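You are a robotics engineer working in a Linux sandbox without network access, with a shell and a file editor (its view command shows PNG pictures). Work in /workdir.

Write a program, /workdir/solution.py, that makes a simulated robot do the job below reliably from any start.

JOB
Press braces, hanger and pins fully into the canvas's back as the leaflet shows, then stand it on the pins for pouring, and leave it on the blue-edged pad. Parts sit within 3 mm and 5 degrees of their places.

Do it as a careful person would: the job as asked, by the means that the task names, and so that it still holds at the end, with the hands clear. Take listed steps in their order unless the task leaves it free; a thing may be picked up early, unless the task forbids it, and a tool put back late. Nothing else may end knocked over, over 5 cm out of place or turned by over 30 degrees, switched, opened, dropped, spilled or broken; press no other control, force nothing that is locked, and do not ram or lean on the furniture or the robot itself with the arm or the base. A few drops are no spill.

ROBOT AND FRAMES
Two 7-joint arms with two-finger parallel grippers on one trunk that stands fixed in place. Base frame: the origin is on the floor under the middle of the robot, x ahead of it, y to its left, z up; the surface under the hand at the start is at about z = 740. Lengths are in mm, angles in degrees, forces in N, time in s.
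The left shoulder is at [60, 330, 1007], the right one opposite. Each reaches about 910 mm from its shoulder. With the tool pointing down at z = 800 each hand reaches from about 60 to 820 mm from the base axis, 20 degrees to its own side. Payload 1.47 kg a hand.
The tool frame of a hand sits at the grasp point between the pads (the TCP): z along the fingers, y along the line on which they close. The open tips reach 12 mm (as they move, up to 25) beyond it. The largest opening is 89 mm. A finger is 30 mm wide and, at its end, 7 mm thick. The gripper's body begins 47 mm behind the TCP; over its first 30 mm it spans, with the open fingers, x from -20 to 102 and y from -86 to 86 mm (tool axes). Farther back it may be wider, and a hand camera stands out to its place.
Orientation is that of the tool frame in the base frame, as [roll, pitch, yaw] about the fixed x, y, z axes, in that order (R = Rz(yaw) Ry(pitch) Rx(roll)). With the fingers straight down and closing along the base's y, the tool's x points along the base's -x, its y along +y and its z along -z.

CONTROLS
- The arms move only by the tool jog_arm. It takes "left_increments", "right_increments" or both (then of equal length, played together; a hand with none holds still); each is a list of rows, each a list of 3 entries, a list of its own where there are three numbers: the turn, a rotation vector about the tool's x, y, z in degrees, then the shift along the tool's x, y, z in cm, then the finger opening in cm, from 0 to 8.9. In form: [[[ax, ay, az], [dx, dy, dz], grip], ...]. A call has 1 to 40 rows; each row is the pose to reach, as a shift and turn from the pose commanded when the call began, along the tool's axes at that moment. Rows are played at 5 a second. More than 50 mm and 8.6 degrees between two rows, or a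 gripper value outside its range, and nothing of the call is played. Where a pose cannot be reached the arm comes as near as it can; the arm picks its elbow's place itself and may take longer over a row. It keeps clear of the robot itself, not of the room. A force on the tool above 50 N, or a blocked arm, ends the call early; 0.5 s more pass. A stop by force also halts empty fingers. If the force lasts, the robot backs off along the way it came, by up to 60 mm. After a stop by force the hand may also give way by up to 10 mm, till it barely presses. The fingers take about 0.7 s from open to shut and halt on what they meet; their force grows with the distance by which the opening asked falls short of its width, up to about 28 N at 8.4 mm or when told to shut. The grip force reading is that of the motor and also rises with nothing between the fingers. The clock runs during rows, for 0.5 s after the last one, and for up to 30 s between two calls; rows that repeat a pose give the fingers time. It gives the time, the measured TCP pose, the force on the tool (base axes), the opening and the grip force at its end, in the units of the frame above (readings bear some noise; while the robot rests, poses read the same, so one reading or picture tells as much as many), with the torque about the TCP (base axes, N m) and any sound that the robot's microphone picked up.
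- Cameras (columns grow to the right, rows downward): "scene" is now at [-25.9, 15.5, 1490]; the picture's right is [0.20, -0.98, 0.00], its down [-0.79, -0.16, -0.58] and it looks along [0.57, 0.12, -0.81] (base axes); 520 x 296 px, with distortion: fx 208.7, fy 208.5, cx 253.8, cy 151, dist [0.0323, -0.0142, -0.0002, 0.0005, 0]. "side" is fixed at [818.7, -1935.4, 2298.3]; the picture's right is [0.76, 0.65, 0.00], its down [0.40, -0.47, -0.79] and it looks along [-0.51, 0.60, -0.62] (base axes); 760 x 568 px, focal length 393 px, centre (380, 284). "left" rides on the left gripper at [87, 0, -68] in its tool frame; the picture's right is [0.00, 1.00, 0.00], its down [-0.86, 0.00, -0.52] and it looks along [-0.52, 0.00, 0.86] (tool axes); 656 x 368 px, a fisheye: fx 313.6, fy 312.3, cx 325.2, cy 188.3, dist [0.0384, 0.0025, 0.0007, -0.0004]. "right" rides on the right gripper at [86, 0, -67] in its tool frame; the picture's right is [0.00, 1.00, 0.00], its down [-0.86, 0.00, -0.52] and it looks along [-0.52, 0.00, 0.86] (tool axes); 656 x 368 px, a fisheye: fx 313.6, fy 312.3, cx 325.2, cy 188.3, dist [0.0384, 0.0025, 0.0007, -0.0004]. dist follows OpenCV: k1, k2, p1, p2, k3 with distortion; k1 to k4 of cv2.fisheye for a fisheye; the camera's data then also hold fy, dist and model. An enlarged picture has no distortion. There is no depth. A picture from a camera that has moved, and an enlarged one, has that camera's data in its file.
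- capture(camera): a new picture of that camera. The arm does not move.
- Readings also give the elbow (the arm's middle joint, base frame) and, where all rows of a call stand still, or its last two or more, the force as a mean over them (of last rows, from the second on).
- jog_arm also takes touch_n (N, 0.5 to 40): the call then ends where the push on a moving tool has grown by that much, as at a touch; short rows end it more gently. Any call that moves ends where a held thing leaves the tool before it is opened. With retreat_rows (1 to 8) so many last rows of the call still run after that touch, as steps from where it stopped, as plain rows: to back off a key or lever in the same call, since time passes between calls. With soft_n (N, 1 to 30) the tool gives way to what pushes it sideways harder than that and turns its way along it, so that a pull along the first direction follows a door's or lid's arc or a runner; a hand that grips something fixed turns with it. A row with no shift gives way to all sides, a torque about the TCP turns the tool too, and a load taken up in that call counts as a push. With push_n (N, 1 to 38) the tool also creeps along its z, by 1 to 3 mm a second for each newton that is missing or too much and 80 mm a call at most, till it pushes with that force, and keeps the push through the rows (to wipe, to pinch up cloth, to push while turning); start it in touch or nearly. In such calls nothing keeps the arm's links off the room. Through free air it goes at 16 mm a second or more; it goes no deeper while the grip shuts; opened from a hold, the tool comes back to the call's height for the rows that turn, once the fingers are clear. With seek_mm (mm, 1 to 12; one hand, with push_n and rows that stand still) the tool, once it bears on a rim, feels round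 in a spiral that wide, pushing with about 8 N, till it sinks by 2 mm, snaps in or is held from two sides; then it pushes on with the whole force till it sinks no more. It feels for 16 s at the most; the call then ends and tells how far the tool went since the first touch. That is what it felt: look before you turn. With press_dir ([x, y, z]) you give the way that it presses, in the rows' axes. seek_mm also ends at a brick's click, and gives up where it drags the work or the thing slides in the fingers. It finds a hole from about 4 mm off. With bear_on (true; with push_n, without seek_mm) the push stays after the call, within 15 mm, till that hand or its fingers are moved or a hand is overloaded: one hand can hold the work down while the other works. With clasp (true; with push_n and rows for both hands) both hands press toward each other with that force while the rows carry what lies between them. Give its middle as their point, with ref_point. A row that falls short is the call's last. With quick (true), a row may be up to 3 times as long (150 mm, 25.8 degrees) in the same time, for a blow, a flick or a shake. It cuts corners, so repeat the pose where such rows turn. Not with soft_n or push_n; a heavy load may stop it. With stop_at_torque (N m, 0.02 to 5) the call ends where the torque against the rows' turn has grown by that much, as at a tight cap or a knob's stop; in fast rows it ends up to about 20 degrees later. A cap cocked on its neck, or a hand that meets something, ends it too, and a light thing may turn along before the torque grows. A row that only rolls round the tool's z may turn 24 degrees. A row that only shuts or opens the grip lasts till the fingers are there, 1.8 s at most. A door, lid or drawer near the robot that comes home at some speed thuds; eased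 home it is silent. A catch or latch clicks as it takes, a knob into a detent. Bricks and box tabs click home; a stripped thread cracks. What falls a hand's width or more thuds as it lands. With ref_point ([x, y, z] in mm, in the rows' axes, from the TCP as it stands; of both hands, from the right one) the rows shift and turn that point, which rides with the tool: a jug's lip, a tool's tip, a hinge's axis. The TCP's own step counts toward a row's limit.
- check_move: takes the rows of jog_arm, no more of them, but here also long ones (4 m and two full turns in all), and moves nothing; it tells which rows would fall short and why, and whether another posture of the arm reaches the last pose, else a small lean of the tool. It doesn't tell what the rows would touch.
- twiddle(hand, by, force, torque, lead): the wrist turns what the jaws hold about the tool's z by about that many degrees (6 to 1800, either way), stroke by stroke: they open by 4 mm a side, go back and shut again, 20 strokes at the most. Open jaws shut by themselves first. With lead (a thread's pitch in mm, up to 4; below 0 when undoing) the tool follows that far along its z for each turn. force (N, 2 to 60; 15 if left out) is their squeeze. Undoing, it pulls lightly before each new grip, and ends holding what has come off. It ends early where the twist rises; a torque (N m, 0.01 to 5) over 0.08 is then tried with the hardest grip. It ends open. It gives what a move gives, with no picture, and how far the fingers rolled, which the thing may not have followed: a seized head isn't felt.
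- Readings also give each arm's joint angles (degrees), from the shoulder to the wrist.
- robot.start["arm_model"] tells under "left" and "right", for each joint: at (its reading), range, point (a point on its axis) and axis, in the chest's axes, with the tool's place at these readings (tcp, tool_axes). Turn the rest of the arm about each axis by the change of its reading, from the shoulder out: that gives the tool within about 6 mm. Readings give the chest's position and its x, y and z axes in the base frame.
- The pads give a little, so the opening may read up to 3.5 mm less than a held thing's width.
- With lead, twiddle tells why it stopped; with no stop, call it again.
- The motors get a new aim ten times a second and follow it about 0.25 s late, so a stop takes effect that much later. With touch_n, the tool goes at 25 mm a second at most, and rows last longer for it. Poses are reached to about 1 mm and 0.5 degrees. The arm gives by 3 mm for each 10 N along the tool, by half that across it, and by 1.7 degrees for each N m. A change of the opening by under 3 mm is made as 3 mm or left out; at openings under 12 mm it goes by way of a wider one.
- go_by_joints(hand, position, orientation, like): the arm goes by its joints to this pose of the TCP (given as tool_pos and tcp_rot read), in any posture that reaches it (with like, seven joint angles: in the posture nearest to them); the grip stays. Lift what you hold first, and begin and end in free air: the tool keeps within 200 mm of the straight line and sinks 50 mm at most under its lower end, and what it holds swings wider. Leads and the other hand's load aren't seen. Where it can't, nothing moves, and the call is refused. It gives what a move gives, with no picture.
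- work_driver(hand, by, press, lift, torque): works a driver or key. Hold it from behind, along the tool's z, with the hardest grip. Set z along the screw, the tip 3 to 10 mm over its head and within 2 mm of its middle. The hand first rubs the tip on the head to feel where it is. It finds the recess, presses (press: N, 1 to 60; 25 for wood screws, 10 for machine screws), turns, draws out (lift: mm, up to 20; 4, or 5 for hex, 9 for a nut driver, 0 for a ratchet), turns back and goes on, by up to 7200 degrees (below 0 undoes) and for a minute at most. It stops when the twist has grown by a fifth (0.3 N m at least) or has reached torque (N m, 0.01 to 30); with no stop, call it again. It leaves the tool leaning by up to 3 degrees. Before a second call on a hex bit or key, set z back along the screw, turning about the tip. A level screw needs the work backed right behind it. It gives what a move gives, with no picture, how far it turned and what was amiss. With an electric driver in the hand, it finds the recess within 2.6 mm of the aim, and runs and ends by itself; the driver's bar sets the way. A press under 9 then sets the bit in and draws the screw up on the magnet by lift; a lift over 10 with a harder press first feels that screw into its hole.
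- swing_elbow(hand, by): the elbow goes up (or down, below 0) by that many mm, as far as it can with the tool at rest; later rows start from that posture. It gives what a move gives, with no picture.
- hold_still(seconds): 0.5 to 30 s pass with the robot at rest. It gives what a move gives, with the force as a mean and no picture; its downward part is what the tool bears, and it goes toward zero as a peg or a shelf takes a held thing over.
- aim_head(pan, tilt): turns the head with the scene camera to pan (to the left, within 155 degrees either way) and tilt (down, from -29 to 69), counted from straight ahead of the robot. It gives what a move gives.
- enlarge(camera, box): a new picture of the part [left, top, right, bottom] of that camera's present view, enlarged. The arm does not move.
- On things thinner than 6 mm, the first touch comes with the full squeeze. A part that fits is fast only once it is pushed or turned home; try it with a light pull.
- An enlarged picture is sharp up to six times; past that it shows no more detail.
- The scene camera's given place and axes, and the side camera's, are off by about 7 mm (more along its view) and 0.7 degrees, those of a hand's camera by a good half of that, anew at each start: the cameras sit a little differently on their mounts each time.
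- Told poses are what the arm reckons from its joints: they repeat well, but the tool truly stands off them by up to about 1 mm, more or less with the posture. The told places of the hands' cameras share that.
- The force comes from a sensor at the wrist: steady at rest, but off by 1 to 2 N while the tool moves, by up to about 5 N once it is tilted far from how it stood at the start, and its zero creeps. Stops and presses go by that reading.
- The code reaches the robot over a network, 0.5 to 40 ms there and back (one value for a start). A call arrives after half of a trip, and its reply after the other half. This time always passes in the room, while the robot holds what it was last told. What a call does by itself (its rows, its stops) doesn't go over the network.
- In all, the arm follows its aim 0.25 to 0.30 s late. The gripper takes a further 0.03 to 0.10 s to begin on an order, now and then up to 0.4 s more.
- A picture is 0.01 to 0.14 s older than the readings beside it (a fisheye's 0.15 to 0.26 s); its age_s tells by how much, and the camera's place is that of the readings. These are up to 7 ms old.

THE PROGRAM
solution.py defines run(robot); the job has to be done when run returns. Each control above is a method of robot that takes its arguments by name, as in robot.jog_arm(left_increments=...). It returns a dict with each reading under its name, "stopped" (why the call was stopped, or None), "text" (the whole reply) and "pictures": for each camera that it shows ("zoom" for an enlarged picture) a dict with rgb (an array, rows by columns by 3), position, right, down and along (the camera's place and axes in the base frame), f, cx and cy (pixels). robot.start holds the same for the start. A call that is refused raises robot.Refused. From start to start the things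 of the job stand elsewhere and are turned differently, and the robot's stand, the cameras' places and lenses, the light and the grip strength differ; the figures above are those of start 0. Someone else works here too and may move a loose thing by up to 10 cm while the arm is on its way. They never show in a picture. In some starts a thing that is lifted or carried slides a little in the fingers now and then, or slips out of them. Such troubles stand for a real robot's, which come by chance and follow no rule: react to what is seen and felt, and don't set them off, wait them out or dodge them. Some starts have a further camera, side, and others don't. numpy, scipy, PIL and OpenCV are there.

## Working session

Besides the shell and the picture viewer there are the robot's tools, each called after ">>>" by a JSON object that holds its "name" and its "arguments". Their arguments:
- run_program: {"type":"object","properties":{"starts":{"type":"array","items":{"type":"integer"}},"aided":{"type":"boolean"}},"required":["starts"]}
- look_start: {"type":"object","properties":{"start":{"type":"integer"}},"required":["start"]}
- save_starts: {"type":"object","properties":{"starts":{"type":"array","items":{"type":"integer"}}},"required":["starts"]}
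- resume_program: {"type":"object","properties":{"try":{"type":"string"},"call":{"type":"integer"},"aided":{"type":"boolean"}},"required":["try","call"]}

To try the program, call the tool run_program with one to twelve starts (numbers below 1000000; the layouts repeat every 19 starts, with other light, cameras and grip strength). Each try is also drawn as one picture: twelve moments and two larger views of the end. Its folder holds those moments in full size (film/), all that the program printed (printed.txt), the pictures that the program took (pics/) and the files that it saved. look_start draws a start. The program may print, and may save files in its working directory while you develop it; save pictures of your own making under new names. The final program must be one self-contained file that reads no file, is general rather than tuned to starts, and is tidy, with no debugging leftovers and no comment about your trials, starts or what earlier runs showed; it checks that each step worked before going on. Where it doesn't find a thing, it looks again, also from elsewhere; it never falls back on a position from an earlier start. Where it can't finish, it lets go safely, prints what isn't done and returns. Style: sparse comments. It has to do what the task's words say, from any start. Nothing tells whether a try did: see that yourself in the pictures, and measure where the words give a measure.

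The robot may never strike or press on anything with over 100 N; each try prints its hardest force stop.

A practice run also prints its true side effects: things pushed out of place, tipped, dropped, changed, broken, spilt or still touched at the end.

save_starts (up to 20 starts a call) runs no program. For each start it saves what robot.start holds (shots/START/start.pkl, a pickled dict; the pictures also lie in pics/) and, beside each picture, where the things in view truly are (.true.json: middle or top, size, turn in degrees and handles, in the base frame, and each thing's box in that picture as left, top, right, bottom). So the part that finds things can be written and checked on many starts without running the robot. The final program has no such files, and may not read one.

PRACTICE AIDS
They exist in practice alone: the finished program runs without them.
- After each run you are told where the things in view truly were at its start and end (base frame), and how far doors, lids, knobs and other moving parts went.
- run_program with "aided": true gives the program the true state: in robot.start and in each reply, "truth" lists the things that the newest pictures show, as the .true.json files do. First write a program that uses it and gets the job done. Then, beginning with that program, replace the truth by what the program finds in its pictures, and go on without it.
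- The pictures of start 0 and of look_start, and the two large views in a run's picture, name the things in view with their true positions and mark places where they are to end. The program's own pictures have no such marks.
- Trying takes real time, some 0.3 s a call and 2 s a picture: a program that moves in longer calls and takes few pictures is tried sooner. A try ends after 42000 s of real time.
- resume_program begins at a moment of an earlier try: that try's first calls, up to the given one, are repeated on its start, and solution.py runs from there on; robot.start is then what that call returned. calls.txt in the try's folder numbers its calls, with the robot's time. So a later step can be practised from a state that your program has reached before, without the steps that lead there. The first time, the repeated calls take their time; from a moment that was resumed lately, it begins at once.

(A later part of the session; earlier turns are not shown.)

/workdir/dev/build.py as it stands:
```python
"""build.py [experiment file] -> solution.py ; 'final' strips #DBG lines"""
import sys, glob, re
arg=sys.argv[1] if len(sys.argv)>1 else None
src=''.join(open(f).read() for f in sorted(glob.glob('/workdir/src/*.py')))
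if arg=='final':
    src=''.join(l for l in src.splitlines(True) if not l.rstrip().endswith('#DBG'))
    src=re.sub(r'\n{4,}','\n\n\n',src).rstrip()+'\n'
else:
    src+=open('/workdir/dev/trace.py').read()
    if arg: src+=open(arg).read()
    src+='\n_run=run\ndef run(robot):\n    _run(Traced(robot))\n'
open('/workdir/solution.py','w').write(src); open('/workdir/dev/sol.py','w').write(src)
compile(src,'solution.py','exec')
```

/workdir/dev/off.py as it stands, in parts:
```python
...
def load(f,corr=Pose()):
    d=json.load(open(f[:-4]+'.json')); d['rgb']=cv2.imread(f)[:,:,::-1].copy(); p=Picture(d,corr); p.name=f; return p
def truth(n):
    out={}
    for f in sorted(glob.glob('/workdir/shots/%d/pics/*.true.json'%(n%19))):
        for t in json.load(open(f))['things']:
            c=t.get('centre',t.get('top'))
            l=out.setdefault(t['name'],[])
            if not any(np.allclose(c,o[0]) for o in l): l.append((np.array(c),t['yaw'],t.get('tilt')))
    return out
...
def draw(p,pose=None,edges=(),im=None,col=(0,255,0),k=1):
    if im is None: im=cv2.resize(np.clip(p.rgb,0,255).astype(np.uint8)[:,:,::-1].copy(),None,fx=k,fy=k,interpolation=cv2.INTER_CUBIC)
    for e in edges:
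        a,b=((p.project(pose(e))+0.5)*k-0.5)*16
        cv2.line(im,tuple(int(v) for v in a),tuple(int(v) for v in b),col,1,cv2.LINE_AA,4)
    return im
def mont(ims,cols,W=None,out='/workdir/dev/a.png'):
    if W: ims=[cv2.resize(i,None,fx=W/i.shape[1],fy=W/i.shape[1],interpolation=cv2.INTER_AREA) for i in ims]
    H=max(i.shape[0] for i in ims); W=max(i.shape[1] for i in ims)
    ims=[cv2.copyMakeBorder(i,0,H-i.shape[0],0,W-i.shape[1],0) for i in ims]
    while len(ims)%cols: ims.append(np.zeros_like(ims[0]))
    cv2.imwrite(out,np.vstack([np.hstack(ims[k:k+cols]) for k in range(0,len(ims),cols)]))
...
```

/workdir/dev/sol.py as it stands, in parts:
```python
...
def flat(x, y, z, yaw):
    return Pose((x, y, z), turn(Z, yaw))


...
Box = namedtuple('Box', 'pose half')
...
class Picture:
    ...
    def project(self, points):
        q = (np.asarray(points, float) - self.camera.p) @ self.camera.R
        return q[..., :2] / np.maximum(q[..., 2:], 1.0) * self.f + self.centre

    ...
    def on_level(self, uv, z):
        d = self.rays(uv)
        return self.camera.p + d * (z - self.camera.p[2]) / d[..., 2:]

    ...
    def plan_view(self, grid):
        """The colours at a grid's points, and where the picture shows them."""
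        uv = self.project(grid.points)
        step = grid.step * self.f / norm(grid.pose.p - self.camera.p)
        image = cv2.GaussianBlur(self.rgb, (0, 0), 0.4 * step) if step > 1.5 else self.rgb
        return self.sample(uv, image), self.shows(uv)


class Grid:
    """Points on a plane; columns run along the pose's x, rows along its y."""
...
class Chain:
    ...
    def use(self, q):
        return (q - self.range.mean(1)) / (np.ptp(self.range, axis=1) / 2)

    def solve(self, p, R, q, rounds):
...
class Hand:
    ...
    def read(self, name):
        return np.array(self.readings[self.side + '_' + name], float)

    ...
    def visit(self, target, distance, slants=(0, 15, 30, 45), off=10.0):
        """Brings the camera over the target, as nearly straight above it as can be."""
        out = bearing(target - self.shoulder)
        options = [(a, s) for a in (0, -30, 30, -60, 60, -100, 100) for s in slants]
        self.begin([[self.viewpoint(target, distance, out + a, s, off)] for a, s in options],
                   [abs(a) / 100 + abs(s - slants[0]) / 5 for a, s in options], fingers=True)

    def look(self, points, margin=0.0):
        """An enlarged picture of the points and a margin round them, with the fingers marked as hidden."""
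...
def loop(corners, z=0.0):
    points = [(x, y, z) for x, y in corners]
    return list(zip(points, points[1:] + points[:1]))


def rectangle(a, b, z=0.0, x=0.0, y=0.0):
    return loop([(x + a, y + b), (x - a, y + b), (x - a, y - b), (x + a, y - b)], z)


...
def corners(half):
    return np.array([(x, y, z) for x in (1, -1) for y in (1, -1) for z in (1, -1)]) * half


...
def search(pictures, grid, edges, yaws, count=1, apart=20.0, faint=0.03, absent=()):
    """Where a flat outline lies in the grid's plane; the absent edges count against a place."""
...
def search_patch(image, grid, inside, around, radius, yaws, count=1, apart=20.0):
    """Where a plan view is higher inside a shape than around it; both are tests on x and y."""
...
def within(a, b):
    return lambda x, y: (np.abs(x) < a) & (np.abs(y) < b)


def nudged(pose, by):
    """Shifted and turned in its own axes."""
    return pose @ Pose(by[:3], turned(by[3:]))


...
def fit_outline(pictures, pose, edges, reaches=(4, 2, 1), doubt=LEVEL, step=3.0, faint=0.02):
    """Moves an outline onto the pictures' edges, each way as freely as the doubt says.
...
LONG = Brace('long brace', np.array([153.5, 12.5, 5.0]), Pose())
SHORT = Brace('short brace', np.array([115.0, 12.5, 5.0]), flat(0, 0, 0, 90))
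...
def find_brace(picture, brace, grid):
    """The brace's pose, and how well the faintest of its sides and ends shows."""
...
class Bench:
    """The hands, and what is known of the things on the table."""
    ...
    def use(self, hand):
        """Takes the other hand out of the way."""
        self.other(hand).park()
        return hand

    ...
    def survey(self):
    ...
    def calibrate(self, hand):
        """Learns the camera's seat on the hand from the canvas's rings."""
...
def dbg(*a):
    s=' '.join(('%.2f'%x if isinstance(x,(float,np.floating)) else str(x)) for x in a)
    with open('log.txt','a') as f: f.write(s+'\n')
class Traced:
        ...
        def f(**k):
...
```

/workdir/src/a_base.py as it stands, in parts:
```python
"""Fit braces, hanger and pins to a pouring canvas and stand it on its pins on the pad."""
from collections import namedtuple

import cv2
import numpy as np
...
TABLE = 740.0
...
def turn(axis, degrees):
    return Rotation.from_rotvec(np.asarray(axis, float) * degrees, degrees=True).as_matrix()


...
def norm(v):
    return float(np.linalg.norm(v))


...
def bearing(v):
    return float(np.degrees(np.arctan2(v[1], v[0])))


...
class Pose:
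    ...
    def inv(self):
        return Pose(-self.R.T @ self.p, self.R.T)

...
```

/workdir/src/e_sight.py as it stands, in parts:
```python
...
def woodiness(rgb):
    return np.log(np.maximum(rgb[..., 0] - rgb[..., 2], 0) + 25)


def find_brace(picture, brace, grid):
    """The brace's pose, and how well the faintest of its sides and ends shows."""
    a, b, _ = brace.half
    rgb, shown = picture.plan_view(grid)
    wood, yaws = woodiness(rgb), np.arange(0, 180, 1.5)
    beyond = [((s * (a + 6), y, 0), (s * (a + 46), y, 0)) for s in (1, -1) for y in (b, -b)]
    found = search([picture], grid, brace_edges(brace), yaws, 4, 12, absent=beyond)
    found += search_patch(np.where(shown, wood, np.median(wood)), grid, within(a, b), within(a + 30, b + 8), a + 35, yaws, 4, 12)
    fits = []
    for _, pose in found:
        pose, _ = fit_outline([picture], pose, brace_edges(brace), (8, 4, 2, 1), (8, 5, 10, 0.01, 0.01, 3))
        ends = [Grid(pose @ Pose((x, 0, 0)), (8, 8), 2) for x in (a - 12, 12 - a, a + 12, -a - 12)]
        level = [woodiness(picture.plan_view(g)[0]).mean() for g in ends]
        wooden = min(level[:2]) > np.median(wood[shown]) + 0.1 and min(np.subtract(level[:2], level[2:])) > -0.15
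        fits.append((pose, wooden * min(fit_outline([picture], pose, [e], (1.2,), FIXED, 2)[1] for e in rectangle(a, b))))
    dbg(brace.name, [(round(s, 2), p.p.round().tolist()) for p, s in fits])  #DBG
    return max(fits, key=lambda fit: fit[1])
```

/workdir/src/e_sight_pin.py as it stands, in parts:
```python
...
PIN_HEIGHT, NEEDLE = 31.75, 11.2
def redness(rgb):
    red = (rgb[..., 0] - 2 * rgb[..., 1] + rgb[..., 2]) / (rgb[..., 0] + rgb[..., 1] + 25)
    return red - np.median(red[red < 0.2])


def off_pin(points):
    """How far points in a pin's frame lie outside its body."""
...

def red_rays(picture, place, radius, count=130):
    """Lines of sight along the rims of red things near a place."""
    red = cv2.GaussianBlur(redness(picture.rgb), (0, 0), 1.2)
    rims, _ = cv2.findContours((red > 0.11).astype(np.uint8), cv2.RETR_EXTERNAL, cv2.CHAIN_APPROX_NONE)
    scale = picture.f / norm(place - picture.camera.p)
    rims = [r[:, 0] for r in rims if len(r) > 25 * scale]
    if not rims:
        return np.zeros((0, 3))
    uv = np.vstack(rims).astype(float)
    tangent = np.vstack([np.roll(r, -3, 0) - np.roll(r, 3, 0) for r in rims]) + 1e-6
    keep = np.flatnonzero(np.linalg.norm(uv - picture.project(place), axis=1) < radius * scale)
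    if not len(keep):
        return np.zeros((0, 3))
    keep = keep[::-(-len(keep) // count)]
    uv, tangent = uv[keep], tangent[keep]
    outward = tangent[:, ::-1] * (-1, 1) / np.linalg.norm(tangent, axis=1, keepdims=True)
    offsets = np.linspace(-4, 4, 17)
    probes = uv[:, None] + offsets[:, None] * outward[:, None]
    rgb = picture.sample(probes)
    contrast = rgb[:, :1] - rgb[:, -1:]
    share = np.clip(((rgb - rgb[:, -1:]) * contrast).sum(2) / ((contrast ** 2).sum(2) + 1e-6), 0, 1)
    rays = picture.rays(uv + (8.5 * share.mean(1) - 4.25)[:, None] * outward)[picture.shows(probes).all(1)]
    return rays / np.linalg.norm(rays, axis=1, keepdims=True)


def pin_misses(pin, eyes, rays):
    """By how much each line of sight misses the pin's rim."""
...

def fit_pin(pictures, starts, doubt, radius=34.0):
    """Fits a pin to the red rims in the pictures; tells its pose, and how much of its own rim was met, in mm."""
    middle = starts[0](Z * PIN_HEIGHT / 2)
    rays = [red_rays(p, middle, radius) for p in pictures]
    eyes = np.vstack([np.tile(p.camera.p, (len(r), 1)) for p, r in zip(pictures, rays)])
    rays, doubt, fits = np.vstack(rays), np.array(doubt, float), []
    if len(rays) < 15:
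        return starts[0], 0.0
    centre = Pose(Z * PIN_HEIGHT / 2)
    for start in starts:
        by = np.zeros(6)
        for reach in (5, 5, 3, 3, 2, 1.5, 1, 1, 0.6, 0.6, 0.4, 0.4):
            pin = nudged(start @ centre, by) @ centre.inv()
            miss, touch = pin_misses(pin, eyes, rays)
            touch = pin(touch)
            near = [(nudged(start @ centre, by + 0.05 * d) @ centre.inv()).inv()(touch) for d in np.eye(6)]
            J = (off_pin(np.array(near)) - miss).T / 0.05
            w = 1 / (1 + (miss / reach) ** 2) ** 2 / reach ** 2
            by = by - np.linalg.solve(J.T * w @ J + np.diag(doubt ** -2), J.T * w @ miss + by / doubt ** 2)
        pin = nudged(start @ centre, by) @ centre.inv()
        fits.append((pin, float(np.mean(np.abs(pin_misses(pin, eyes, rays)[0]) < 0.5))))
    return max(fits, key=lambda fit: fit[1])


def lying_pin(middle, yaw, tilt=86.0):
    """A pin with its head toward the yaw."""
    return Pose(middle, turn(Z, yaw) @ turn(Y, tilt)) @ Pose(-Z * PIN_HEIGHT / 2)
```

```bash
cd /workdir && python3 - <<'EOF'
s=open('src/e_sight.py').read()
s=s.replace('''    wood, yaws = woodiness(rgb), np.arange(0, 180, 1.5)
''','''    table, yaws = np.median(woodiness(rgb)[shown]), np.arange(0, 180, 1.5)
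''').replace("search_patch(np.where(shown, wood, np.median(wood)), grid, within(a, b), within(a + 30, b + 8), a + 35, yaws, 4, 12)","search_patch((woodiness(rgb) - table) * shown, grid, within(a, b), within(a + 30, b + 8), a + 35, yaws, 3, 12)").replace("np.median(wood[shown]) + 0.1","table + 0.1")
s+='''# The hanger's frame: origin in the middle of its back, x along it, y toward its teeth, z away from its prongs.
HANGER = np.array([24.5, 6.0, 8.0])
PRONG = 8.0
ON_SIDE = Pose(-Z * HANGER[1], turn(X, 90))
SIDE_EDGES = loop([(24.5, 0), (24.5, 8), (14.5, 8), (14.5, 1.5), (-14.5, 1.5), (-14.5, 8), (-24.5, 8), (-24.5, 0)])
BLOCK = np.array([55.0, 90.0, 10.0])


def find_hangers(pictures, area):
    """Likely places of the hanger lying on its side, as poses of the side that is up."""
    absent = [((-13, 8, 0), (13, 8, 0))] + [((s * 27, y, 0), (s * 37, y, 0)) for s in (1, -1) for y in (0, 8)]
    grid = Grid(Pose(np.append(area.pose.p[:2], TABLE + 2 * HANGER[1])), area.half, 1.0)
    found = [f for p in pictures for f in search([p], grid, SIDE_EDGES, range(0, 360, 6), 2, 25, absent=absent)]
    return sorted(found, key=lambda f: -f[0])


'''
open('src/e_sight.py','w').write(s)
s=open('src/e_sight_pin.py').read()
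s=s.replace('''    """Fits a pin to the red rims in the pictures; tells its pose, and how much of its own rim was met, in mm."""''','''    """Fits a pin to the red rims in the pictures; tells its pose, and the share of those rims that it explains."""''')
s=s.replace('''        fits.append((pin, float(np.mean(np.abs(pin_misses(pin, eyes, rays)[0]) < 0.5))))
''','''        miss = pin_misses(pin, eyes, rays)[0]
        fits.append((pin, float(np.mean(np.exp(-(miss / 0.8) ** 2) - (miss < -1.5)))))
''')
s=s.replace("red = cv2.GaussianBlur(redness(picture.rgb), (0, 0), 1.2)\n    rims, _ = cv2.findContours((red > 0.11).astype(np.uint8), cv2.RETR_EXTERNAL, cv2.CHAIN_APPROX_NONE)\n    scale = picture.f / norm(place - picture.camera.p)\n",
"scale = picture.f / norm(place - picture.camera.p)\n    red = cv2.GaussianBlur(redness(picture.rgb), (0, 0), min(1.2, 0.4 * scale))\n    rims, _ = cv2.findContours((red > 0.11).astype(np.uint8), cv2.RETR_EXTERNAL, cv2.CHAIN_APPROX_NONE)\n")
s=s.replace("offsets = np.linspace(-4, 4, 17)","span = np.clip(0.6 * scale, 2.5, 4)\n    offsets = np.linspace(-span, span, 17)").replace("(8.5 * share.mean(1) - 4.25)","(span * 17 / 16 * (2 * share.mean(1) - 1))")
s+='''def pin_middle(pin):
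    return pin(Z * PIN_HEIGHT / 2)


def find_pins(pictures, area):
    """The pins that lie or stand in an area, which has to be in at least two of the pictures."""
    grid = Grid(Pose(np.append(area.pose.p[:2], TABLE + 11)), area.half, 2.0)
    spots = []
    for picture in pictures:
        rgb, shown = picture.plan_view(grid)
        red = np.clip(redness(rgb) / 0.3, 0, 1) * shown
        found = search_patch(red, grid, within(15, 7), within(20, 14), 26, range(0, 180, 15), 7, 17)
        spots += [(score, pose, picture) for score, pose in found if score > 0.35]
    pins = []
    for _, pose, picture in sorted(spots, key=lambda spot: -spot[0]):
        uv = picture.project(pose.p)
        if any(norm(picture.project(pin_middle(pin)) - uv) < 13 * picture.f / norm(pose.p - picture.camera.p) for pin in pins):
            continue
        starts = [lying_pin(picture.on_level(uv, TABLE + z), pose.yaw + a, tilt)
                  for z, tilt in ((11, 86), (22, 100)) for a in (0, 180)]
        starts.append(lying_pin(picture.on_level(uv, TABLE + 38), 0, 0))
        pin, share = max((fit_pin(pictures, s, (10, 10, 10, 25, 25, 0.01), count=50) for s in starts), key=lambda fit: fit[1])
        dbg('pin', pin_middle(pin), bearing(pin.R[:, 2]), np.degrees(np.arccos(pin.R[2, 2])), share)  #DBG
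        if share > 0.25 and all(norm(pin_middle(pin) - pin_middle(p)) > 13 for p in pins):
            pins.append(pin)
    return pins


'''
i=s.index('def fit_pin'); j=s.index('def lying_pin')
s=s[:i]+'''def fit_pin(pictures, start, doubt, count=130):
    """Fits a pin to the red rims in the pictures; tells its pose, and the share of those rims that it explains."""
    rays = [red_rays(p, pin_middle(start), 28, count) for p in pictures]
    eyes = np.vstack([np.tile(p.camera.p, (len(r), 1)) for p, r in zip(pictures, rays)])
    rays, doubt, by = np.vstack(rays), np.array(doubt, float), np.zeros(6)
    if len(rays) < 15:
        return start, 0.0

    def pose(by):
        return nudged(Pose(pin_middle(start), start.R), by) @ Pose(-Z * PIN_HEIGHT / 2)

    for reach in (6, 5, 4, 3, 2, 1.5, 1, 1, 0.7, 0.7, 0.5, 0.5):
        miss, touch = pin_misses(pose(by), eyes, rays)
        touch = pose(by)(touch)
        J = (off_pin(np.array([pose(by + 0.05 * d).inv()(touch) for d in np.eye(6)])) - miss).T / 0.05
        w = 1 / (1 + (miss / reach) ** 2) ** 2 / reach ** 2
        by = by - np.linalg.solve(J.T * w @ J + np.diag(doubt ** -2), J.T * w @ miss + by / doubt ** 2)
    miss = pin_misses(pose(by), eyes, rays)[0]
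    return pose(by), float(np.mean(np.exp(-(miss / 0.8) ** 2) - (miss < -1.5)))


'''+s[j:]
s=s.replace("def red_rays(picture, place, radius, count=130):","def red_rays(picture, place, radius, count):")
s=s.replace('''    red = cv2.GaussianBlur(redness(picture.rgb), (0, 0), min(1.2, 0.4 * scale))
    rims, _ = cv2.findContours((red > 0.11).astype(np.uint8), cv2.RETR_EXTERNAL, cv2.CHAIN_APPROX_NONE)
    rims = [r[:, 0] for r in rims if len(r) > 25 * scale]''','''    rims = [r[:, 0] for r in red_rims(picture) if len(r) > 25 * scale]''')
s=s.replace('''def red_rays(''','''@lru_cache(maxsize=8)
def red_rims(picture):
    red = cv2.GaussianBlur(redness(picture.rgb), (0, 0), 1.0) > 0.11
    return cv2.findContours(red.astype(np.uint8), cv2.RETR_EXTERNAL, cv2.CHAIN_APPROX_NONE)[0]


def red_rays(''')
open('src/e_sight_pin.py','w').write(s)
s=open('src/a_base.py').read()
s=s.replace("from collections import namedtuple\n","from collections import namedtuple\nfrom functools import lru_cache\n")
open('src/a_base.py','w').write(s)
EOF
cat > dev/exp_scan.py <<'EOF'
def run(robot):
    b=Bench(robot); b.survey(); b.calibrate(b.right); R=b.right
    _pickle.dump((b.left.correction.p,b.left.correction.R,R.correction.p,R.correction.R),open('cal.pkl','wb'))
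    c=b.pad.p+[10,-340,10]
    for dx,d,m in((-125,320,(170,200)),(125,320,(170,200)),(0,430,(270,210))):
        t=c+dx*X; R.visit(t,d,off=2); R.look(t+corners(np.array([*m,0])))
    L=b.use(b.left); t=b.pad.p+[0,340,30]; L.visit(t,430,off=2); L.look(t+corners(np.array([250,140,0])))
EOF
python3 dev/build.py dev/exp_scan.py
```

```text
(no output)
```

>>> {"name": "run_program", "arguments": {"starts": [0,4,6,7,8,11,12,13,14,16,17,24], "aided": true}}

```text
start 0: the program ran to its end; ended at 128 s after 109 calls; force stops 0; side effects: none; picture: runs/010_start0/film.png
truly, at the start (base frame, mm): blue-edged pad top [555.0, 170.0, 740.0], turned -90.0 degrees; pouring canvas middle [537.0, 176.0, 749.0], turned 12.0 degrees; long brace middle [556.0, 511.0, 765.0], turned 17.0 degrees; short brace middle [572.0, 457.0, 765.0], turned -73.0 degrees; sawtooth hanger middle [658.0, -286.0, 746.0], turned 73.0 degrees; red push pin middle [465.0, -203.0, 750.0], turned -89.0 degrees; red push pin middle [653.0, -155.0, 750.0], turned -53.0 degrees; red push pin middle [625.0, -220.0, 750.0], turned -75.0 degrees; red push pin middle [493.0, -286.0, 750.0], turned -97.0 degrees; pin block middle [548.0, -138.0, 750.0], turned -97.0 degrees; brace rest middle [564.0, 484.0, 750.0], turned -73.0 degrees; leaflet middle [884.0, 271.0, 873.0], turned -85.0 degrees
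truly, at the end (base frame, mm): blue-edged pad top [555.0, 170.0, 740.0], turned -90.0 degrees; pouring canvas middle [537.0, 176.0, 749.0], turned 12.0 degrees; long brace middle [556.0, 511.0, 765.0], turned 17.0 degrees; short brace middle [572.0, 457.0, 765.0], turned -73.0 degrees; sawtooth hanger middle [658.0, -286.0, 746.0], turned 73.0 degrees; red push pin middle [465.0, -203.0, 750.0], turned -89.0 degrees; red push pin middle [653.0, -155.0, 750.0], turned -53.0 degrees; red push pin middle [625.0, -220.0, 750.0], turned -75.0 degrees; red push pin middle [493.0, -286.0, 750.0], turned -97.0 degrees; brace rest middle [564.0, 484.0, 750.0], turned -73.0 degrees

start 4: the program ran to its end; ended at 160 s after 143 calls; force stops 0; side effects: none; picture: runs/010_start4/film.png
truly, at the start (base frame, mm): blue-edged pad top [655.0, 120.0, 740.0], turned -90.0 degrees; pouring canvas middle [647.0, 158.0, 749.0], turned -95.0 degrees; long brace middle [595.0, 469.0, 765.0], turned 4.0 degrees; short brace middle [599.0, 413.0, 765.0], turned -86.0 degrees; sawtooth hanger middle [487.0, -200.0, 746.0], turned -164.0 degrees; red push pin middle [715.0, -93.0, 757.0], turned 80.0 degrees; red push pin middle [597.0, -309.0, 750.0], turned -35.0 degrees; red push pin middle [791.0, -179.0, 750.0], turned -103.0 degrees; red push pin middle [507.0, -294.0, 750.0], turned -161.0 degrees; pin block middle [625.0, -159.0, 750.0], turned -90.0 degrees; brace rest middle [597.0, 441.0, 750.0], turned -86.0 degrees
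truly, at the end (base frame, mm): blue-edged pad top [655.0, 120.0, 740.0], turned -90.0 degrees; pouring canvas middle [647.0, 158.0, 749.0], turned -95.0 degrees; long brace middle [595.0, 469.0, 765.0], turned 4.0 degrees; short brace middle [599.0, 413.0, 765.0], turned -86.0 degrees; sawtooth hanger middle [487.0, -200.0, 746.0], turned -164.0 degrees; red push pin middle [715.0, -93.0, 757.0], turned 80.0 degrees; red push pin middle [597.0, -309.0, 750.0], turned -35.0 degrees; red push pin middle [791.0, -179.0, 750.0], turned -103.0 degrees; red push pin middle [507.0, -294.0, 750.0], turned -161.0 degrees; brace rest middle [597.0, 441.0, 750.0], turned -86.0 degrees

start 6: the program ran to its end; ended at 125 s after 108 calls; force stops 0; side effects: none; picture: runs/010_start6/film.png
truly, at the start (base frame, mm): blue-edged pad top [705.0, 70.0, 740.0], turned -90.0 degrees; pouring canvas middle [665.0, 78.0, 749.0], turned 93.0 degrees; long brace middle [656.0, 422.0, 765.0], turned -2.0 degrees; short brace middle [654.0, 366.0, 765.0], turned -92.0 degrees; sawtooth hanger middle [810.0, -212.0, 746.0], turned 138.0 degrees; red push pin middle [527.0, -307.0, 750.0], turned -163.0 degrees; red push pin middle [650.0, -161.0, 750.0], turned 79.0 degrees; red push pin middle [593.0, -332.0, 750.0], turned -85.0 degrees; red push pin middle [572.0, -243.0, 750.0], turned -151.0 degrees; pin block middle [677.0, -234.0, 750.0], turned -93.0 degrees; brace rest middle [655.0, 394.0, 750.0], turned -92.0 degrees
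truly, at the end (base frame, mm): blue-edged pad top [705.0, 70.0, 740.0], turned -90.0 degrees; pouring canvas middle [665.0, 78.0, 749.0], turned 93.0 degrees; long brace middle [656.0, 422.0, 765.0], turned -2.0 degrees; short brace middle [654.0, 366.0, 765.0], turned -92.0 degrees; sawtooth hanger middle [810.0, -212.0, 746.0], turned 138.0 degrees; red push pin middle [527.0, -307.0, 750.0], turned -163.0 degrees; red push pin middle [650.0, -161.0, 750.0], turned 79.0 degrees; red push pin middle [593.0, -332.0, 750.0], turned -85.0 degrees; red push pin middle [572.0, -243.0, 750.0], turned -151.0 degrees; brace rest middle [655.0, 394.0, 750.0], turned -92.0 degrees

start 7: the program ran to its end; ended at 126 s after 106 calls; force stops 0; side effects: none; picture: runs/010_start7/film.png
truly, at the start (base frame, mm): blue-edged pad top [655.0, -30.0, 740.0], turned -90.0 degrees; pouring canvas middle [677.0, 31.0, 749.0], turned 179.0 degrees; long brace middle [633.0, 290.0, 765.0], turned 3.0 degrees; short brace middle [636.0, 234.0, 765.0], turned -87.0 degrees; sawtooth hanger middle [683.0, -508.0, 746.0], turned -43.0 degrees; red push pin middle [521.0, -414.0, 750.0], turned -178.0 degrees; red push pin middle [648.0, -354.0, 750.0], turned -170.0 degrees; red push pin middle [767.0, -302.0, 750.0], turned -118.0 degrees; red push pin middle [659.0, -390.0, 750.0], turned -51.0 degrees; brace rest middle [634.0, 262.0, 750.0], turned -87.0 degrees; pin block middle [548.0, -329.0, 750.0], turned -90.0 degrees
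truly, at the end (base frame, mm): blue-edged pad top [655.0, -30.0, 740.0], turned -90.0 degrees; pouring canvas middle [677.0, 31.0, 749.0], turned 179.0 degrees; long brace middle [633.0, 290.0, 765.0], turned 3.0 degrees; short brace middle [636.0, 234.0, 765.0], turned -87.0 degrees; sawtooth hanger middle [683.0, -508.0, 746.0], turned -43.0 degrees; red push pin middle [521.0, -414.0, 750.0], turned -178.0 degrees; red push pin middle [648.0, -354.0, 750.0], turned -170.0 degrees; red push pin middle [767.0, -302.0, 750.0], turned -118.0 degrees; red push pin middle [659.0, -390.0, 750.0], turned -51.0 degrees; brace rest middle [634.0, 262.0, 750.0], turned -87.0 degrees; pin block middle [548.0, -329.0, 750.0], turned -90.0 degrees

start 8: the program ran to its end; ended at 120 s after 102 calls; force stops 0; side effects: none; picture: runs/010_start8/film.png
truly, at the start (base frame, mm): blue-edged pad top [605.0, 170.0, 740.0], turned -90.0 degrees; pouring canvas middle [604.0, 154.0, 749.0], turned 105.0 degrees; long brace middle [558.0, 543.0, 765.0], turned -22.0 degrees; short brace middle [537.0, 491.0, 765.0], turned -112.0 degrees; sawtooth hanger middle [629.0, -116.0, 746.0], turned -38.0 degrees; red push pin middle [719.0, -131.0, 750.0], turned 77.0 degrees; red push pin middle [592.0, -199.0, 757.0], turned -3.0 degrees; red push pin middle [475.0, -239.0, 750.0], turned -113.0 degrees; red push pin middle [418.0, -257.0, 750.0], turned -177.0 degrees; pin block middle [490.0, -148.0, 750.0], turned -91.0 degrees; brace rest middle [548.0, 517.0, 750.0], turned -112.0 degrees
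truly, at the end (base frame, mm): blue-edged pad top [605.0, 170.0, 740.0], turned -90.0 degrees; pouring canvas middle [604.0, 154.0, 749.0], turned 105.0 degrees; long brace middle [558.0, 543.0, 765.0], turned -22.0 degrees; short brace middle [537.0, 491.0, 765.0], turned -112.0 degrees; sawtooth hanger middle [629.0, -116.0, 746.0], turned -38.0 degrees; red push pin middle [719.0, -131.0, 750.0], turned 77.0 degrees; red push pin middle [592.0, -199.0, 757.0], turned -3.0 degrees; red push pin middle [475.0, -239.0, 750.0], turned -113.0 degrees; red push pin middle [418.0, -257.0, 750.0], turned -177.0 degrees; brace rest middle [548.0, 517.0, 750.0], turned -112.0 degrees

start 11: the program ran to its end; ended at 179 s after 150 calls; force stops 0; side effects: none; picture: runs/010_start11/film.png
truly, at the start (base frame, mm): blue-edged pad top [505.0, 120.0, 740.0], turned -90.0 degrees; pouring canvas middle [539.0, 105.0, 749.0], turned 176.0 degrees; long brace middle [571.0, 474.0, 765.0], turned 3.0 degrees; short brace middle [574.0, 418.0, 765.0], turned -87.0 degrees; sawtooth hanger middle [338.0, -288.0, 746.0], turned 26.0 degrees; red push pin middle [402.0, -287.0, 750.0], turned -93.0 degrees; red push pin middle [517.0, -167.0, 770.0], turned 50.0 degrees; red push pin middle [544.0, -270.0, 750.0], turned -118.0 degrees; red push pin middle [523.0, -286.0, 750.0], turned -56.0 degrees; pin block middle [480.0, -195.0, 750.0], turned -90.0 degrees; brace rest middle [572.0, 446.0, 750.0], turned -87.0 degrees
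truly, at the end (base frame, mm): blue-edged pad top [505.0, 120.0, 740.0], turned -90.0 degrees; pouring canvas middle [563.0, 110.0, 749.0], turned 178.0 degrees; long brace middle [571.0, 474.0, 765.0], turned 3.0 degrees; short brace middle [574.0, 418.0, 765.0], turned -87.0 degrees; sawtooth hanger middle [338.0, -288.0, 746.0], turned 26.0 degrees; red push pin middle [402.0, -287.0, 750.0], turned -93.0 degrees; red push pin middle [517.0, -167.0, 770.0], turned 50.0 degrees; red push pin middle [544.0, -270.0, 750.0], turned -118.0 degrees; red push pin middle [523.0, -286.0, 750.0], turned -56.0 degrees; brace rest middle [572.0, 446.0, 750.0], turned -87.0 degrees; pin block middle [480.0, -195.0, 750.0], turned -90.0 degrees

start 12: the program ran to its end; ended at 129 s after 108 calls; force stops 0; side effects: none; picture: runs/010_start12/film.png
truly, at the start (base frame, mm): blue-edged pad top [605.0, 20.0, 740.0], turned -90.0 degrees; pouring canvas middle [641.0, 31.0, 749.0], turned -105.0 degrees; long brace middle [692.0, 359.0, 765.0], turned -1.0 degrees; short brace middle [692.0, 303.0, 765.0], turned -91.0 degrees; sawtooth hanger middle [467.0, -253.0, 746.0], turned 110.0 degrees; red push pin middle [466.0, -315.0, 750.0], turned -177.0 degrees; red push pin middle [653.0, -430.0, 750.0], turned -87.0 degrees; red push pin middle [421.0, -385.0, 750.0], turned -173.0 degrees; red push pin middle [534.0, -401.0, 756.0], turned -98.0 degrees; pin block middle [569.0, -338.0, 750.0], turned -104.0 degrees; brace rest middle [692.0, 331.0, 750.0], turned -91.0 degrees
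truly, at the end (base frame, mm): blue-edged pad top [605.0, 20.0, 740.0], turned -90.0 degrees; pouring canvas middle [641.0, 31.0, 749.0], turned -105.0 degrees; long brace middle [692.0, 359.0, 765.0], turned -1.0 degrees; short brace middle [692.0, 303.0, 765.0], turned -91.0 degrees; sawtooth hanger middle [467.0, -253.0, 746.0], turned 110.0 degrees; red push pin middle [466.0, -315.0, 750.0], turned -177.0 degrees; red push pin middle [653.0, -430.0, 750.0], turned -87.0 degrees; red push pin middle [421.0, -385.0, 750.0], turned -173.0 degrees; red push pin middle [534.0, -401.0, 756.0], turned -98.0 degrees; brace rest middle [692.0, 331.0, 750.0], turned -91.0 degrees; pin block middle [569.0, -338.0, 750.0], turned -104.0 degrees

start 13: the program ran to its end; ended at 117 s after 101 calls; force stops 0; side effects: none; picture: runs/010_start13/film.png
truly, at the start (base frame, mm): blue-edged pad top [605.0, 120.0, 740.0], turned -90.0 degrees; pouring canvas middle [594.0, 154.0, 749.0], turned -91.0 degrees; long brace middle [581.0, 501.0, 765.0], turned 5.0 degrees; short brace middle [586.0, 445.0, 765.0], turned -85.0 degrees; sawtooth hanger middle [712.0, -190.0, 746.0], turned 86.0 degrees; red push pin middle [441.0, -162.0, 750.0], turned -126.0 degrees; red push pin middle [623.0, -98.0, 750.0], turned -73.0 degrees; red push pin middle [437.0, -195.0, 750.0], turned -162.0 degrees; red push pin middle [605.0, -224.0, 770.0], turned 170.0 degrees; pin block middle [590.0, -169.0, 750.0], turned -85.0 degrees; brace rest middle [583.0, 473.0, 750.0], turned -85.0 degrees; leaflet middle [885.0, -18.0, 873.0], turned -81.0 degrees
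truly, at the end (base frame, mm): blue-edged pad top [605.0, 120.0, 740.0], turned -90.0 degrees; pouring canvas middle [594.0, 154.0, 749.0], turned -91.0 degrees; long brace middle [581.0, 501.0, 765.0], turned 5.0 degrees; short brace middle [586.0, 445.0, 765.0], turned -85.0 degrees; sawtooth hanger middle [712.0, -190.0, 746.0], turned 86.0 degrees; red push pin middle [441.0, -162.0, 750.0], turned -126.0 degrees; red push pin middle [623.0, -98.0, 750.0], turned -73.0 degrees; red push pin middle [437.0, -195.0, 750.0], turned -162.0 degrees; red push pin middle [605.0, -224.0, 770.0], turned 170.0 degrees; brace rest middle [583.0, 473.0, 750.0], turned -85.0 degrees

start 14: the program ran to its end; ended at 130 s after 109 calls; force stops 0; side effects: none; picture: runs/010_start14/film.png
truly, at the start (base frame, mm): blue-edged pad top [505.0, 120.0, 740.0], turned -90.0 degrees; pouring canvas middle [521.0, 140.0, 749.0], turned 16.0 degrees; long brace middle [472.0, 482.0, 765.0], turned 4.0 degrees; short brace middle [476.0, 426.0, 765.0], turned -86.0 degrees; sawtooth hanger middle [321.0, -138.0, 746.0], turned 1.0 degrees; red push pin middle [652.0, -170.0, 750.0], turned -13.0 degrees; red push pin middle [337.0, -216.0, 750.0], turned -136.0 degrees; red push pin middle [579.0, -168.0, 770.0], turned 122.0 degrees; red push pin middle [567.0, -296.0, 757.0], turned -81.0 degrees; brace rest middle [474.0, 454.0, 750.0], turned -86.0 degrees; pin block middle [518.0, -211.0, 750.0], turned -104.0 degrees; leaflet middle [852.0, 123.0, 873.0], turned -91.0 degrees
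truly, at the end (base frame, mm): blue-edged pad top [505.0, 120.0, 740.0], turned -90.0 degrees; pouring canvas middle [521.0, 140.0, 749.0], turned 16.0 degrees; long brace middle [472.0, 482.0, 765.0], turned 4.0 degrees; short brace middle [476.0, 426.0, 765.0], turned -86.0 degrees; sawtooth hanger middle [321.0, -138.0, 746.0], turned 1.0 degrees; red push pin middle [652.0, -170.0, 750.0], turned -13.0 degrees; red push pin middle [337.0, -216.0, 750.0], turned -136.0 degrees; red push pin middle [579.0, -168.0, 770.0], turned 122.0 degrees; red push pin middle [567.0, -296.0, 757.0], turned -81.0 degrees; brace rest middle [474.0, 454.0, 750.0], turned -86.0 degrees; pin block middle [518.0, -211.0, 750.0], turned -104.0 degrees

start 16: the program ran to its end; ended at 127 s after 106 calls; force stops 0; side effects: none; picture: runs/010_start16/film.png
truly, at the start (base frame, mm): blue-edged pad top [555.0, 20.0, 740.0], turned -90.0 degrees; pouring canvas middle [582.0, 75.0, 749.0], turned -94.0 degrees; long brace middle [496.0, 398.0, 765.0], turned 12.0 degrees; short brace middle [507.0, 343.0, 765.0], turned -78.0 degrees; sawtooth hanger middle [776.0, -264.0, 746.0], turned -3.0 degrees; red push pin middle [557.0, -363.0, 750.0], turned 109.0 degrees; red push pin middle [438.0, -310.0, 770.0], turned -1.0 degrees; red push pin middle [401.0, -302.0, 750.0], turned 73.0 degrees; red push pin middle [651.0, -244.0, 750.0], turned 150.0 degrees; pin block middle [530.0, -295.0, 750.0], turned -90.0 degrees; brace rest middle [501.0, 370.0, 750.0], turned -78.0 degrees
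truly, at the end (base frame, mm): blue-edged pad top [555.0, 20.0, 740.0], turned -90.0 degrees; pouring canvas middle [582.0, 75.0, 749.0], turned -94.0 degrees; long brace middle [496.0, 398.0, 765.0], turned 12.0 degrees; short brace middle [507.0, 343.0, 765.0], turned -78.0 degrees; sawtooth hanger middle [776.0, -264.0, 746.0], turned -3.0 degrees; red push pin middle [557.0, -363.0, 750.0], turned 109.0 degrees; red push pin middle [438.0, -310.0, 770.0], turned -1.0 degrees; red push pin middle [401.0, -302.0, 750.0], turned 73.0 degrees; red push pin middle [651.0, -244.0, 750.0], turned 150.0 degrees; brace rest middle [501.0, 370.0, 750.0], turned -78.0 degrees; pin block middle [530.0, -295.0, 750.0], turned -90.0 degrees

start 17: the program ran to its end; ended at 123 s after 102 calls; force stops 0; side effects: none; picture: runs/010_start17/film.png
truly, at the start (base frame, mm): blue-edged pad top [605.0, 120.0, 740.0], turned -90.0 degrees; pouring canvas middle [618.0, 134.0, 749.0], turned -171.0 degrees; long brace middle [601.0, 486.0, 765.0], turned -18.0 degrees; short brace middle [583.0, 433.0, 765.0], turned -108.0 degrees; sawtooth hanger middle [785.0, -250.0, 746.0], turned 113.0 degrees; red push pin middle [450.0, -319.0, 750.0], turned 172.0 degrees; red push pin middle [440.0, -219.0, 750.0], turned 146.0 degrees; red push pin middle [588.0, -281.0, 750.0], turned -84.0 degrees; red push pin middle [417.0, -143.0, 750.0], turned -109.0 degrees; pin block middle [580.0, -195.0, 750.0], turned -90.0 degrees
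truly, at the end (base frame, mm): blue-edged pad top [605.0, 120.0, 740.0], turned -90.0 degrees; pouring canvas middle [618.0, 134.0, 749.0], turned -171.0 degrees; long brace middle [601.0, 486.0, 765.0], turned -18.0 degrees; short brace middle [583.0, 433.0, 765.0], turned -108.0 degrees; sawtooth hanger middle [785.0, -250.0, 746.0], turned 113.0 degrees; red push pin middle [450.0, -319.0, 750.0], turned 172.0 degrees; red push pin middle [440.0, -219.0, 750.0], turned 146.0 degrees; red push pin middle [588.0, -281.0, 750.0], turned -84.0 degrees; red push pin middle [417.0, -143.0, 750.0], turned -109.0 degrees; brace rest middle [592.0, 459.0, 750.0], turned -108.0 degrees

start 24: the program ran to its end; ended at 121 s after 103 calls; force stops 0; side effects: none; picture: runs/010_start24/film.png
truly, at the start (base frame, mm): blue-edged pad top [655.0, 170.0, 740.0], turned -90.0 degrees; pouring canvas middle [699.0, 174.0, 749.0], turned -90.0 degrees; long brace middle [648.0, 516.0, 765.0], turned 15.0 degrees; short brace middle [663.0, 462.0, 765.0], turned -75.0 degrees; sawtooth hanger middle [738.0, -289.0, 746.0], turned -80.0 degrees; red push pin middle [548.0, -229.0, 750.0], turned 141.0 degrees; red push pin middle [758.0, -80.0, 750.0], turned 31.0 degrees; red push pin middle [580.0, -221.0, 750.0], turned -123.0 degrees; red push pin middle [621.0, -255.0, 750.0], turned -33.0 degrees; pin block middle [630.0, -145.0, 750.0], turned -90.0 degrees; brace rest middle [656.0, 489.0, 750.0], turned -75.0 degrees
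truly, at the end (base frame, mm): blue-edged pad top [655.0, 170.0, 740.0], turned -90.0 degrees; pouring canvas middle [699.0, 174.0, 749.0], turned -90.0 degrees; long brace middle [648.0, 516.0, 765.0], turned 15.0 degrees; short brace middle [663.0, 462.0, 765.0], turned -75.0 degrees; sawtooth hanger middle [738.0, -289.0, 746.0], turned -80.0 degrees; red push pin middle [548.0, -229.0, 750.0], turned 141.0 degrees; red push pin middle [758.0, -80.0, 750.0], turned 31.0 degrees; red push pin middle [580.0, -221.0, 750.0], turned -123.0 degrees; red push pin middle [621.0, -255.0, 750.0], turned -33.0 degrees; brace rest middle [656.0, 489.0, 750.0], turned -75.0 degrees
```

```bash
cd /workdir; for n in 4 11; do grep -v '^  #' runs/010_start$n/log.txt | cut -c1-150 | awk 'NR<32' | grep -v '^canvas'; done; cd dev; cat > t8.py <<'EOF'
from off import *
import pickle
from collections import namedtuple
sol.dbg=lambda *a: None
ims=[]
for d in sorted(glob.glob('/workdir/runs/010_start*')):
    n=int(d.split('start')[1]); c=pickle.load(open(d+'/cal.pkl','rb')); T=truth(n); pad=T['blue-edged pad'][0][0]
    fs=sorted(glob.glob(d+'/pics/*zoom.png'))[-4:]
    P=[load(f,Pose(c[2],c[3])) for f in fs[:3]]; t0=time.time()
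    area=Box(Pose(pad+[10,-340,0]),(270,200))
    pins=find_pins(P,area); out=[]
    for c0,_,tilt in T['red push pin']:
        p=min(pins,key=lambda p:norm(p(Z*10.3)-c0)); out.append('%.1f/%d'%(norm(p(Z*10.3)-c0),np.degrees(np.arccos(p.R[2,2]))-tilt))
    t1=time.time(); H=find_hangers(P,area); h=T['sawtooth hanger'][0][0]
    s,b=search(P,Grid(Pose(area.pose.p+20*Z),area.half,2.5),rectangle(55,90),range(0,180,2))[0]; b,sh=fit_outline(P,b,rectangle(55,90))
    q=load(fs[3],Pose(c[0],c[1])); g=Grid(flat(pad[0],pad[1]+340,770,0),(230,170),2); t2=time.time()
    B=[find_brace(q,k,g) for k in (LONG,SHORT)]
    print(n,len(pins),out,'%.1fs'%(t1-t0),[(round(float(s),2),int(norm((p([0,8,0])-h)[:2]))) for s,p in H[:5]],'%.1fs'%(t2-t1),'block %.2f %.1f'%(s,norm((b.p-T['pin block'][0][0])[:2])),[(round(s,2),round(norm(p.p-5*Z-T[k.name][0][0]),1)) for (p,s),k in zip(B,(LONG,SHORT))])
    im=draw(P[2],b,rectangle(55,90)); ims.append(im[100:560])
mont(ims,4,440)
EOF
python3 t8.py
```

```text
pad 0.24 <[675. 125. 740.] [ 0.  0. 87.]> canvas <[665.  154.6 758. ] [-0. -0. 86.]> leaflet <[931.8 107.9 740. ] [ -0.  -0. -83.]>
   -> <[647.2 159.  758. ] [  0.   -0.  -95.3]> [{'centre': [647.0, 158.0, 749.0], 'yaw': -95.0, 'tilt': 0}]
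calibration 8 <[ 1.6 -1.1  3.1] [ 0.1 -0.1 -0. ]> <[647.7 157.8 758. ] [  0.   -0.  -95.3]> 0.11
calibration 9 <[ 2.2 -0.7  3.3] [ 0.2 -0.2 -0.2]> <[647.6 157.7 758. ] [  0.   -0.  -95.1]> 0.10
calibration 10 <[ 1.5 -1.6  2.9] [-0.  -0.1 -0.3]> <[647.4 158.  758. ] [  0.  -0. -95.]> 0.19
calibration 11 <[ 1.2 -2.   2.7] [-0.1 -0.1 -0.3]> <[647.4 158.1 758. ] [  0.  -0. -95.]> 0.22
calibration 15 <[ 1.2 -2.   2.8] [-0.1 -0.1 -0.3]> <[647.3 158.  758. ] [  0.  -0. -95.]> 0.21
calibration 20 <[ 1.2 -2.1  2.9] [-0.1 -0.1 -0.3]> <[647.2 157.9 758. ] [  0.   -0.  -95.1]> 0.20
   -> <[651.  159.7 758. ] [ -0.    0.  -94.9]> [{'centre': [647.0, 158.0, 749.0], 'yaw': -95.0, 'tilt': 0}]
calibration 9 <[1.3 0.7 4.7] [-0.1 -0.1  0. ]> <[648.7 157.7 758. ] [ -0.    0.  -94.8]> 0.11
calibration 10 <[1.  0.7 4.7] [-0.1 -0.1  0.3]> <[648.7 157.8 758. ] [ -0.    0.  -95.1]> 0.11
calibration 11 <[0.6 0.9 4.7] [-0.1 -0.   0.2]> <[648.5 157.6 758. ] [ -0.   0. -95.]> 0.11
calibration 12 <[0.4 0.6 4.7] [-0.2  0.   0.3]> <[648.5 157.7 758. ] [ -0.    0.  -95.1]> 0.13
calibration 16 <[0.4 0.5 4.8] [-0.2 -0.   0.3]> <[648.4 157.7 758. ] [ -0.    0.  -95.1]> 0.14
calibration 21 <[0.6 0.2 4.7] [-0.3 -0.   0.1]> <[648.2 157.9 758. ] [ -0.    0.  -94.9]> 0.97
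   -> <[650.9 159.6 758. ] [ -0.    0.  -94.9]> [{'centre': [647.0, 158.0, 749.0], 'yaw': -95.0, 'tilt': 0}]
calibration 9 <[1.  0.8 4.7] [-0.1 -0.1  0. ]> <[648.3 157.8 758. ] [ -0.    0.  -94.8]> 0.10
calibration 10 <[0.8 0.8 4.7] [-0.1 -0.1  0.1]> <[648.3 157.8 758. ] [ -0.    0.  -94.9]> 0.09
calibration 11 <[0.9 1.  4.7] [-0.1 -0.1  0.1]> <[648.4 157.8 758. ] [ -0.    0.  -94.9]> 0.09
calibration 12 <[0.3 0.7 4.6] [-0.2 -0.   0.2]> <[648.2 157.8 758. ] [ -0.   0. -95.]> 0.14
calibration 16 <[0.2 0.8 4.9] [-0.2  0.   0.3]> <[648.3 157.6 758. ] [ -0.    0.  -95.1]> 0.16
calibration 21 <[0.2 0.6 4.7] [-0.2  0.   0.3]> <[648.2 157.6 758. ] [ -0.   0. -95.]> 0.31
pad 0.27 <[495. 115. 740.] [ 0.  0. 90.]> canvas <[525.5 100.9 758. ] [  0.    0.  176.4]> leaflet <[735.7 102.3 740. ] [ -0.   0. -89.]>
   -> <[533.2 106.4 758. ] [ -0.   -0.  176.4]> [{'centre': [539.0, 105.0, 749.0], 'yaw': 176.0, 'tilt': 0}]
calibration 9 <[ 1.6 -3.3 -3.7] [ 0.2 -0.5 -0.1]> <[540.  105.6 758. ] [ -0.   -0.  176.1]> 0.13
calibration 10 <[ 1.8 -3.3 -3.7] [ 0.2 -0.6  0.2]> <[540.1 105.6 758. ] [ -0.   -0.  175.9]> 0.12
calibration 11 <[ 1.6 -2.9 -3.6] [ 0.3 -0.6  0.1]> <[540.  105.5 758. ] [ -0.   -0.  175.9]> 0.15
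calibration 11 <[ 1.6 -2.9 -3.6] [ 0.3 -0.6  0.1]> <[540.  105.5 758. ] [ -0.   -0.  175.9]> 0.15
calibration 12 <[ 1.6 -3.1 -3.7] [ 0.2 -0.6  0. ]> <[539.9 105.9 758. ] [ -0.  -0. 176.]> 2.28
   REFUSED go_by_joints it found no way there; nothing moved
calibration 13 <[ 1.8 -3.8 -3.9] [ 0.2 -0.6 -0.2]> <[539.9 106.2 758. ] [ -0.   -0.  176.3]> 2.87
   -> <[557.  112.1 758. ] [ -0.   -0.  178.7]> [{'centre': [563.0, 110.0, 749.0], 'yaw': 178.0, 'tilt': 0}]
calibration 9 <[ 1.4 -3.2 -3.9] [ 0.2 -0.5 -0. ]> <[563.6 111.1 758. ] [ -0.   -0.  178.5]> 0.13
calibration 10 <[ 1.5 -3.5 -4. ] [ 0.1 -0.5  0.2]> <[563.6 111.1 758. ] [ -0.   -0.  178.2]> 0.12
calibration 11 <[ 1.4 -3.1 -3.9] [ 0.2 -0.5  0.2]> <[563.5 111.  758. ] [ -0.   -0.  178.3]> 0.15
calibration 12 <[ 1.6 -3.  -3.9] [ 0.2 -0.5  0.1]> <[563.5 111.  758. ] [ -0.   -0.  178.3]> 0.17
calibration 17 <[ 1.6 -3.2 -4. ] [ 0.2 -0.5  0. ]> <[563.7 111.3 758. ] [ -0.   -0.  178.4]> 0.28
calibration 22 <[ 1.7 -3.1 -3.7] [ 0.2 -0.6  0.1]> <[563.6 111.1 758. ] [ -0.   -0.  178.3]> 0.59
   -> <[564.7 110.5 758. ] [ -0.   -0.  178.2]> [{'centre': [563.0, 110.0, 749.0], 'yaw': 178.0, 'tilt': 0}]
calibration 10 <[-4.8  2.4 -2.1] [ 0.   0.3 -0. ]> <[562.  110.4 758. ] [ -0.   -0.  178.1]> 0.14
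calibration 11 <[-5.1  2.4 -2.1] [ 0.   0.4 -0. ]> <[562.  110.4 758. ] [ -0.   -0.  178.1]> 0.13
calibration 12 <[-5.4  3.6 -2. ] [ 0.2  0.4 -0.3]> <[562.  110.2 758. ] [ -0.   -0.  178.4]> 0.15
calibration 13 <[-5.2  3.4 -2. ] [ 0.2  0.4 -0.2]> <[562.1 110.3 758. ] [ -0.   -0.  178.3]> 0.17
calibration 18 <[-5.   3.4 -2.1] [ 0.2  0.4 -0.3]> <[561.8 110.5 758. ] [ -0.   -0.  178.4]> 0.25
calibration 23 <[-5.3  3.4 -2.1] [ 0.2  0.4 -0.2]> <[562.  110.3 758. ] [ -0.   -0.  178.3]> 0.52
0 4 ['0.9/1', '2.1/0', '1.9/0', '1.7/0'] 3.0s [(0.82, 0), (0.8, 1), (0.71, 377), (0.63, 1), (0.61, 357)] 5.9s block 0.81 2.2 [(np.float64(0.89), 2.0), (np.float64(0.88), 1.8)]
11 4 ['1.7/0', '2.2/0', '1.0/-1', '1.3/1'] 3.6s [(0.68, 476), (0.66, 1), (0.64, 0), (0.63, 390), (0.63, 449)] 6.1s block 0.88 1.3 [(np.float64(0.93), 1.8), (np.float64(0.9), 1.8)]
12 4 ['1.2/2', '1.8/0', '1.5/0', '1.9/0'] 2.3s [(0.87, 0), (0.78, 0), (0.7, 126), (0.59, 424), (0.58, 285)] 6.1s block 0.87 1.1 [(np.float64(0.91), 1.6), (np.float64(0.89), 1.5)]
13 4 ['3.5/0', '4.0/2', '2.3/0', '0.7/1'] 2.7s [(0.8, 1), (0.79, 0), (0.65, 120), (0.64, 338), (0.63, 1)] 6.4s block 0.77 0.3 [(np.float64(0.91), 1.6), (np.float64(0.9), 1.8)]
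14 4 ['1.7/0', '1.5/0', '1.5/0', '1.7/0'] 4.2s [(0.84, 1), (0.82, 1), (0.68, 44), (0.62, 105), (0.6, 453)] 6.0s block 0.78 1.2 [(np.float64(0.9), 1.6), (np.float64(0.9), 1.8)]
16 4 ['2.3/2', '11.3/6', '3.2/2', '2.7/0'] 2.4s [(0.65, 420), (0.63, 3), (0.62, 2), (0.58, 346), (0.57, 466)] 6.3s block 0.79 2.0 [(np.float64(0.77), 1.4), (np.float64(0.88), 1.6)]
17 4 ['0.8/0', '0.9/1', '0.9/-1', '1.1/0'] 1.3s [(0.79, 0), (0.78, 1), (0.68, 407), (0.63, 334), (0.61, 378)] 6.1s block 0.88 0.3 [(np.float64(0.84), 1.7), (np.float64(0.92), 1.9)]
24 4 ['1.5/7', '1.2/0', '0.8/1', '0.8/0'] 4.5s [(0.76, 0), (0.73, 0), (0.7, 2), (0.65, 255), (0.61, 255)] 6.2s block 0.87 0.7 [(np.float64(0.89), 1.6), (np.float64(0.82), 1.5)]
4 4 ['1.3/0', '1.1/0', '1.3/1', '1.7/0'] 3.9s [(0.74, 0), (0.69, 1), (0.65, 472), (0.62, 467), (0.62, 315)] 6.1s block 0.86 1.3 [(np.float64(0.89), 1.6), (np.float64(0.87), 1.6)]
6 4 ['2.4/0', '1.0/4', '2.3/0', '2.4/2'] 3.3s [(0.83, 1), (0.82, 1), (0.67, 302), (0.62, 233), (0.58, 203)] 5.9s block 0.88 0.9 [(np.float64(0.86), 1.7), (np.float64(0.9), 1.6)]
7 4 ['0.5/0', '0.8/-2', '0.7/0', '0.6/-1'] 2.9s [(0.75, 1), (0.72, 0), (0.7, 367), (0.69, 5), (0.64, 381)] 6.2s block 0.86 1.0 [(np.float64(0.86), 1.7), (np.float64(0.92), 2.4)]
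8 4 ['1.4/0', '1.0/-1', '1.0/1', '1.4/0'] 3.0s [(0.74, 2), (0.69, 1), (0.65, 254), (0.64, 1), (0.6, 163)] 6.2s block 0.85 0.5 [(np.float64(0.86), 1.9), (np.float64(0.89), 2.1)]
```

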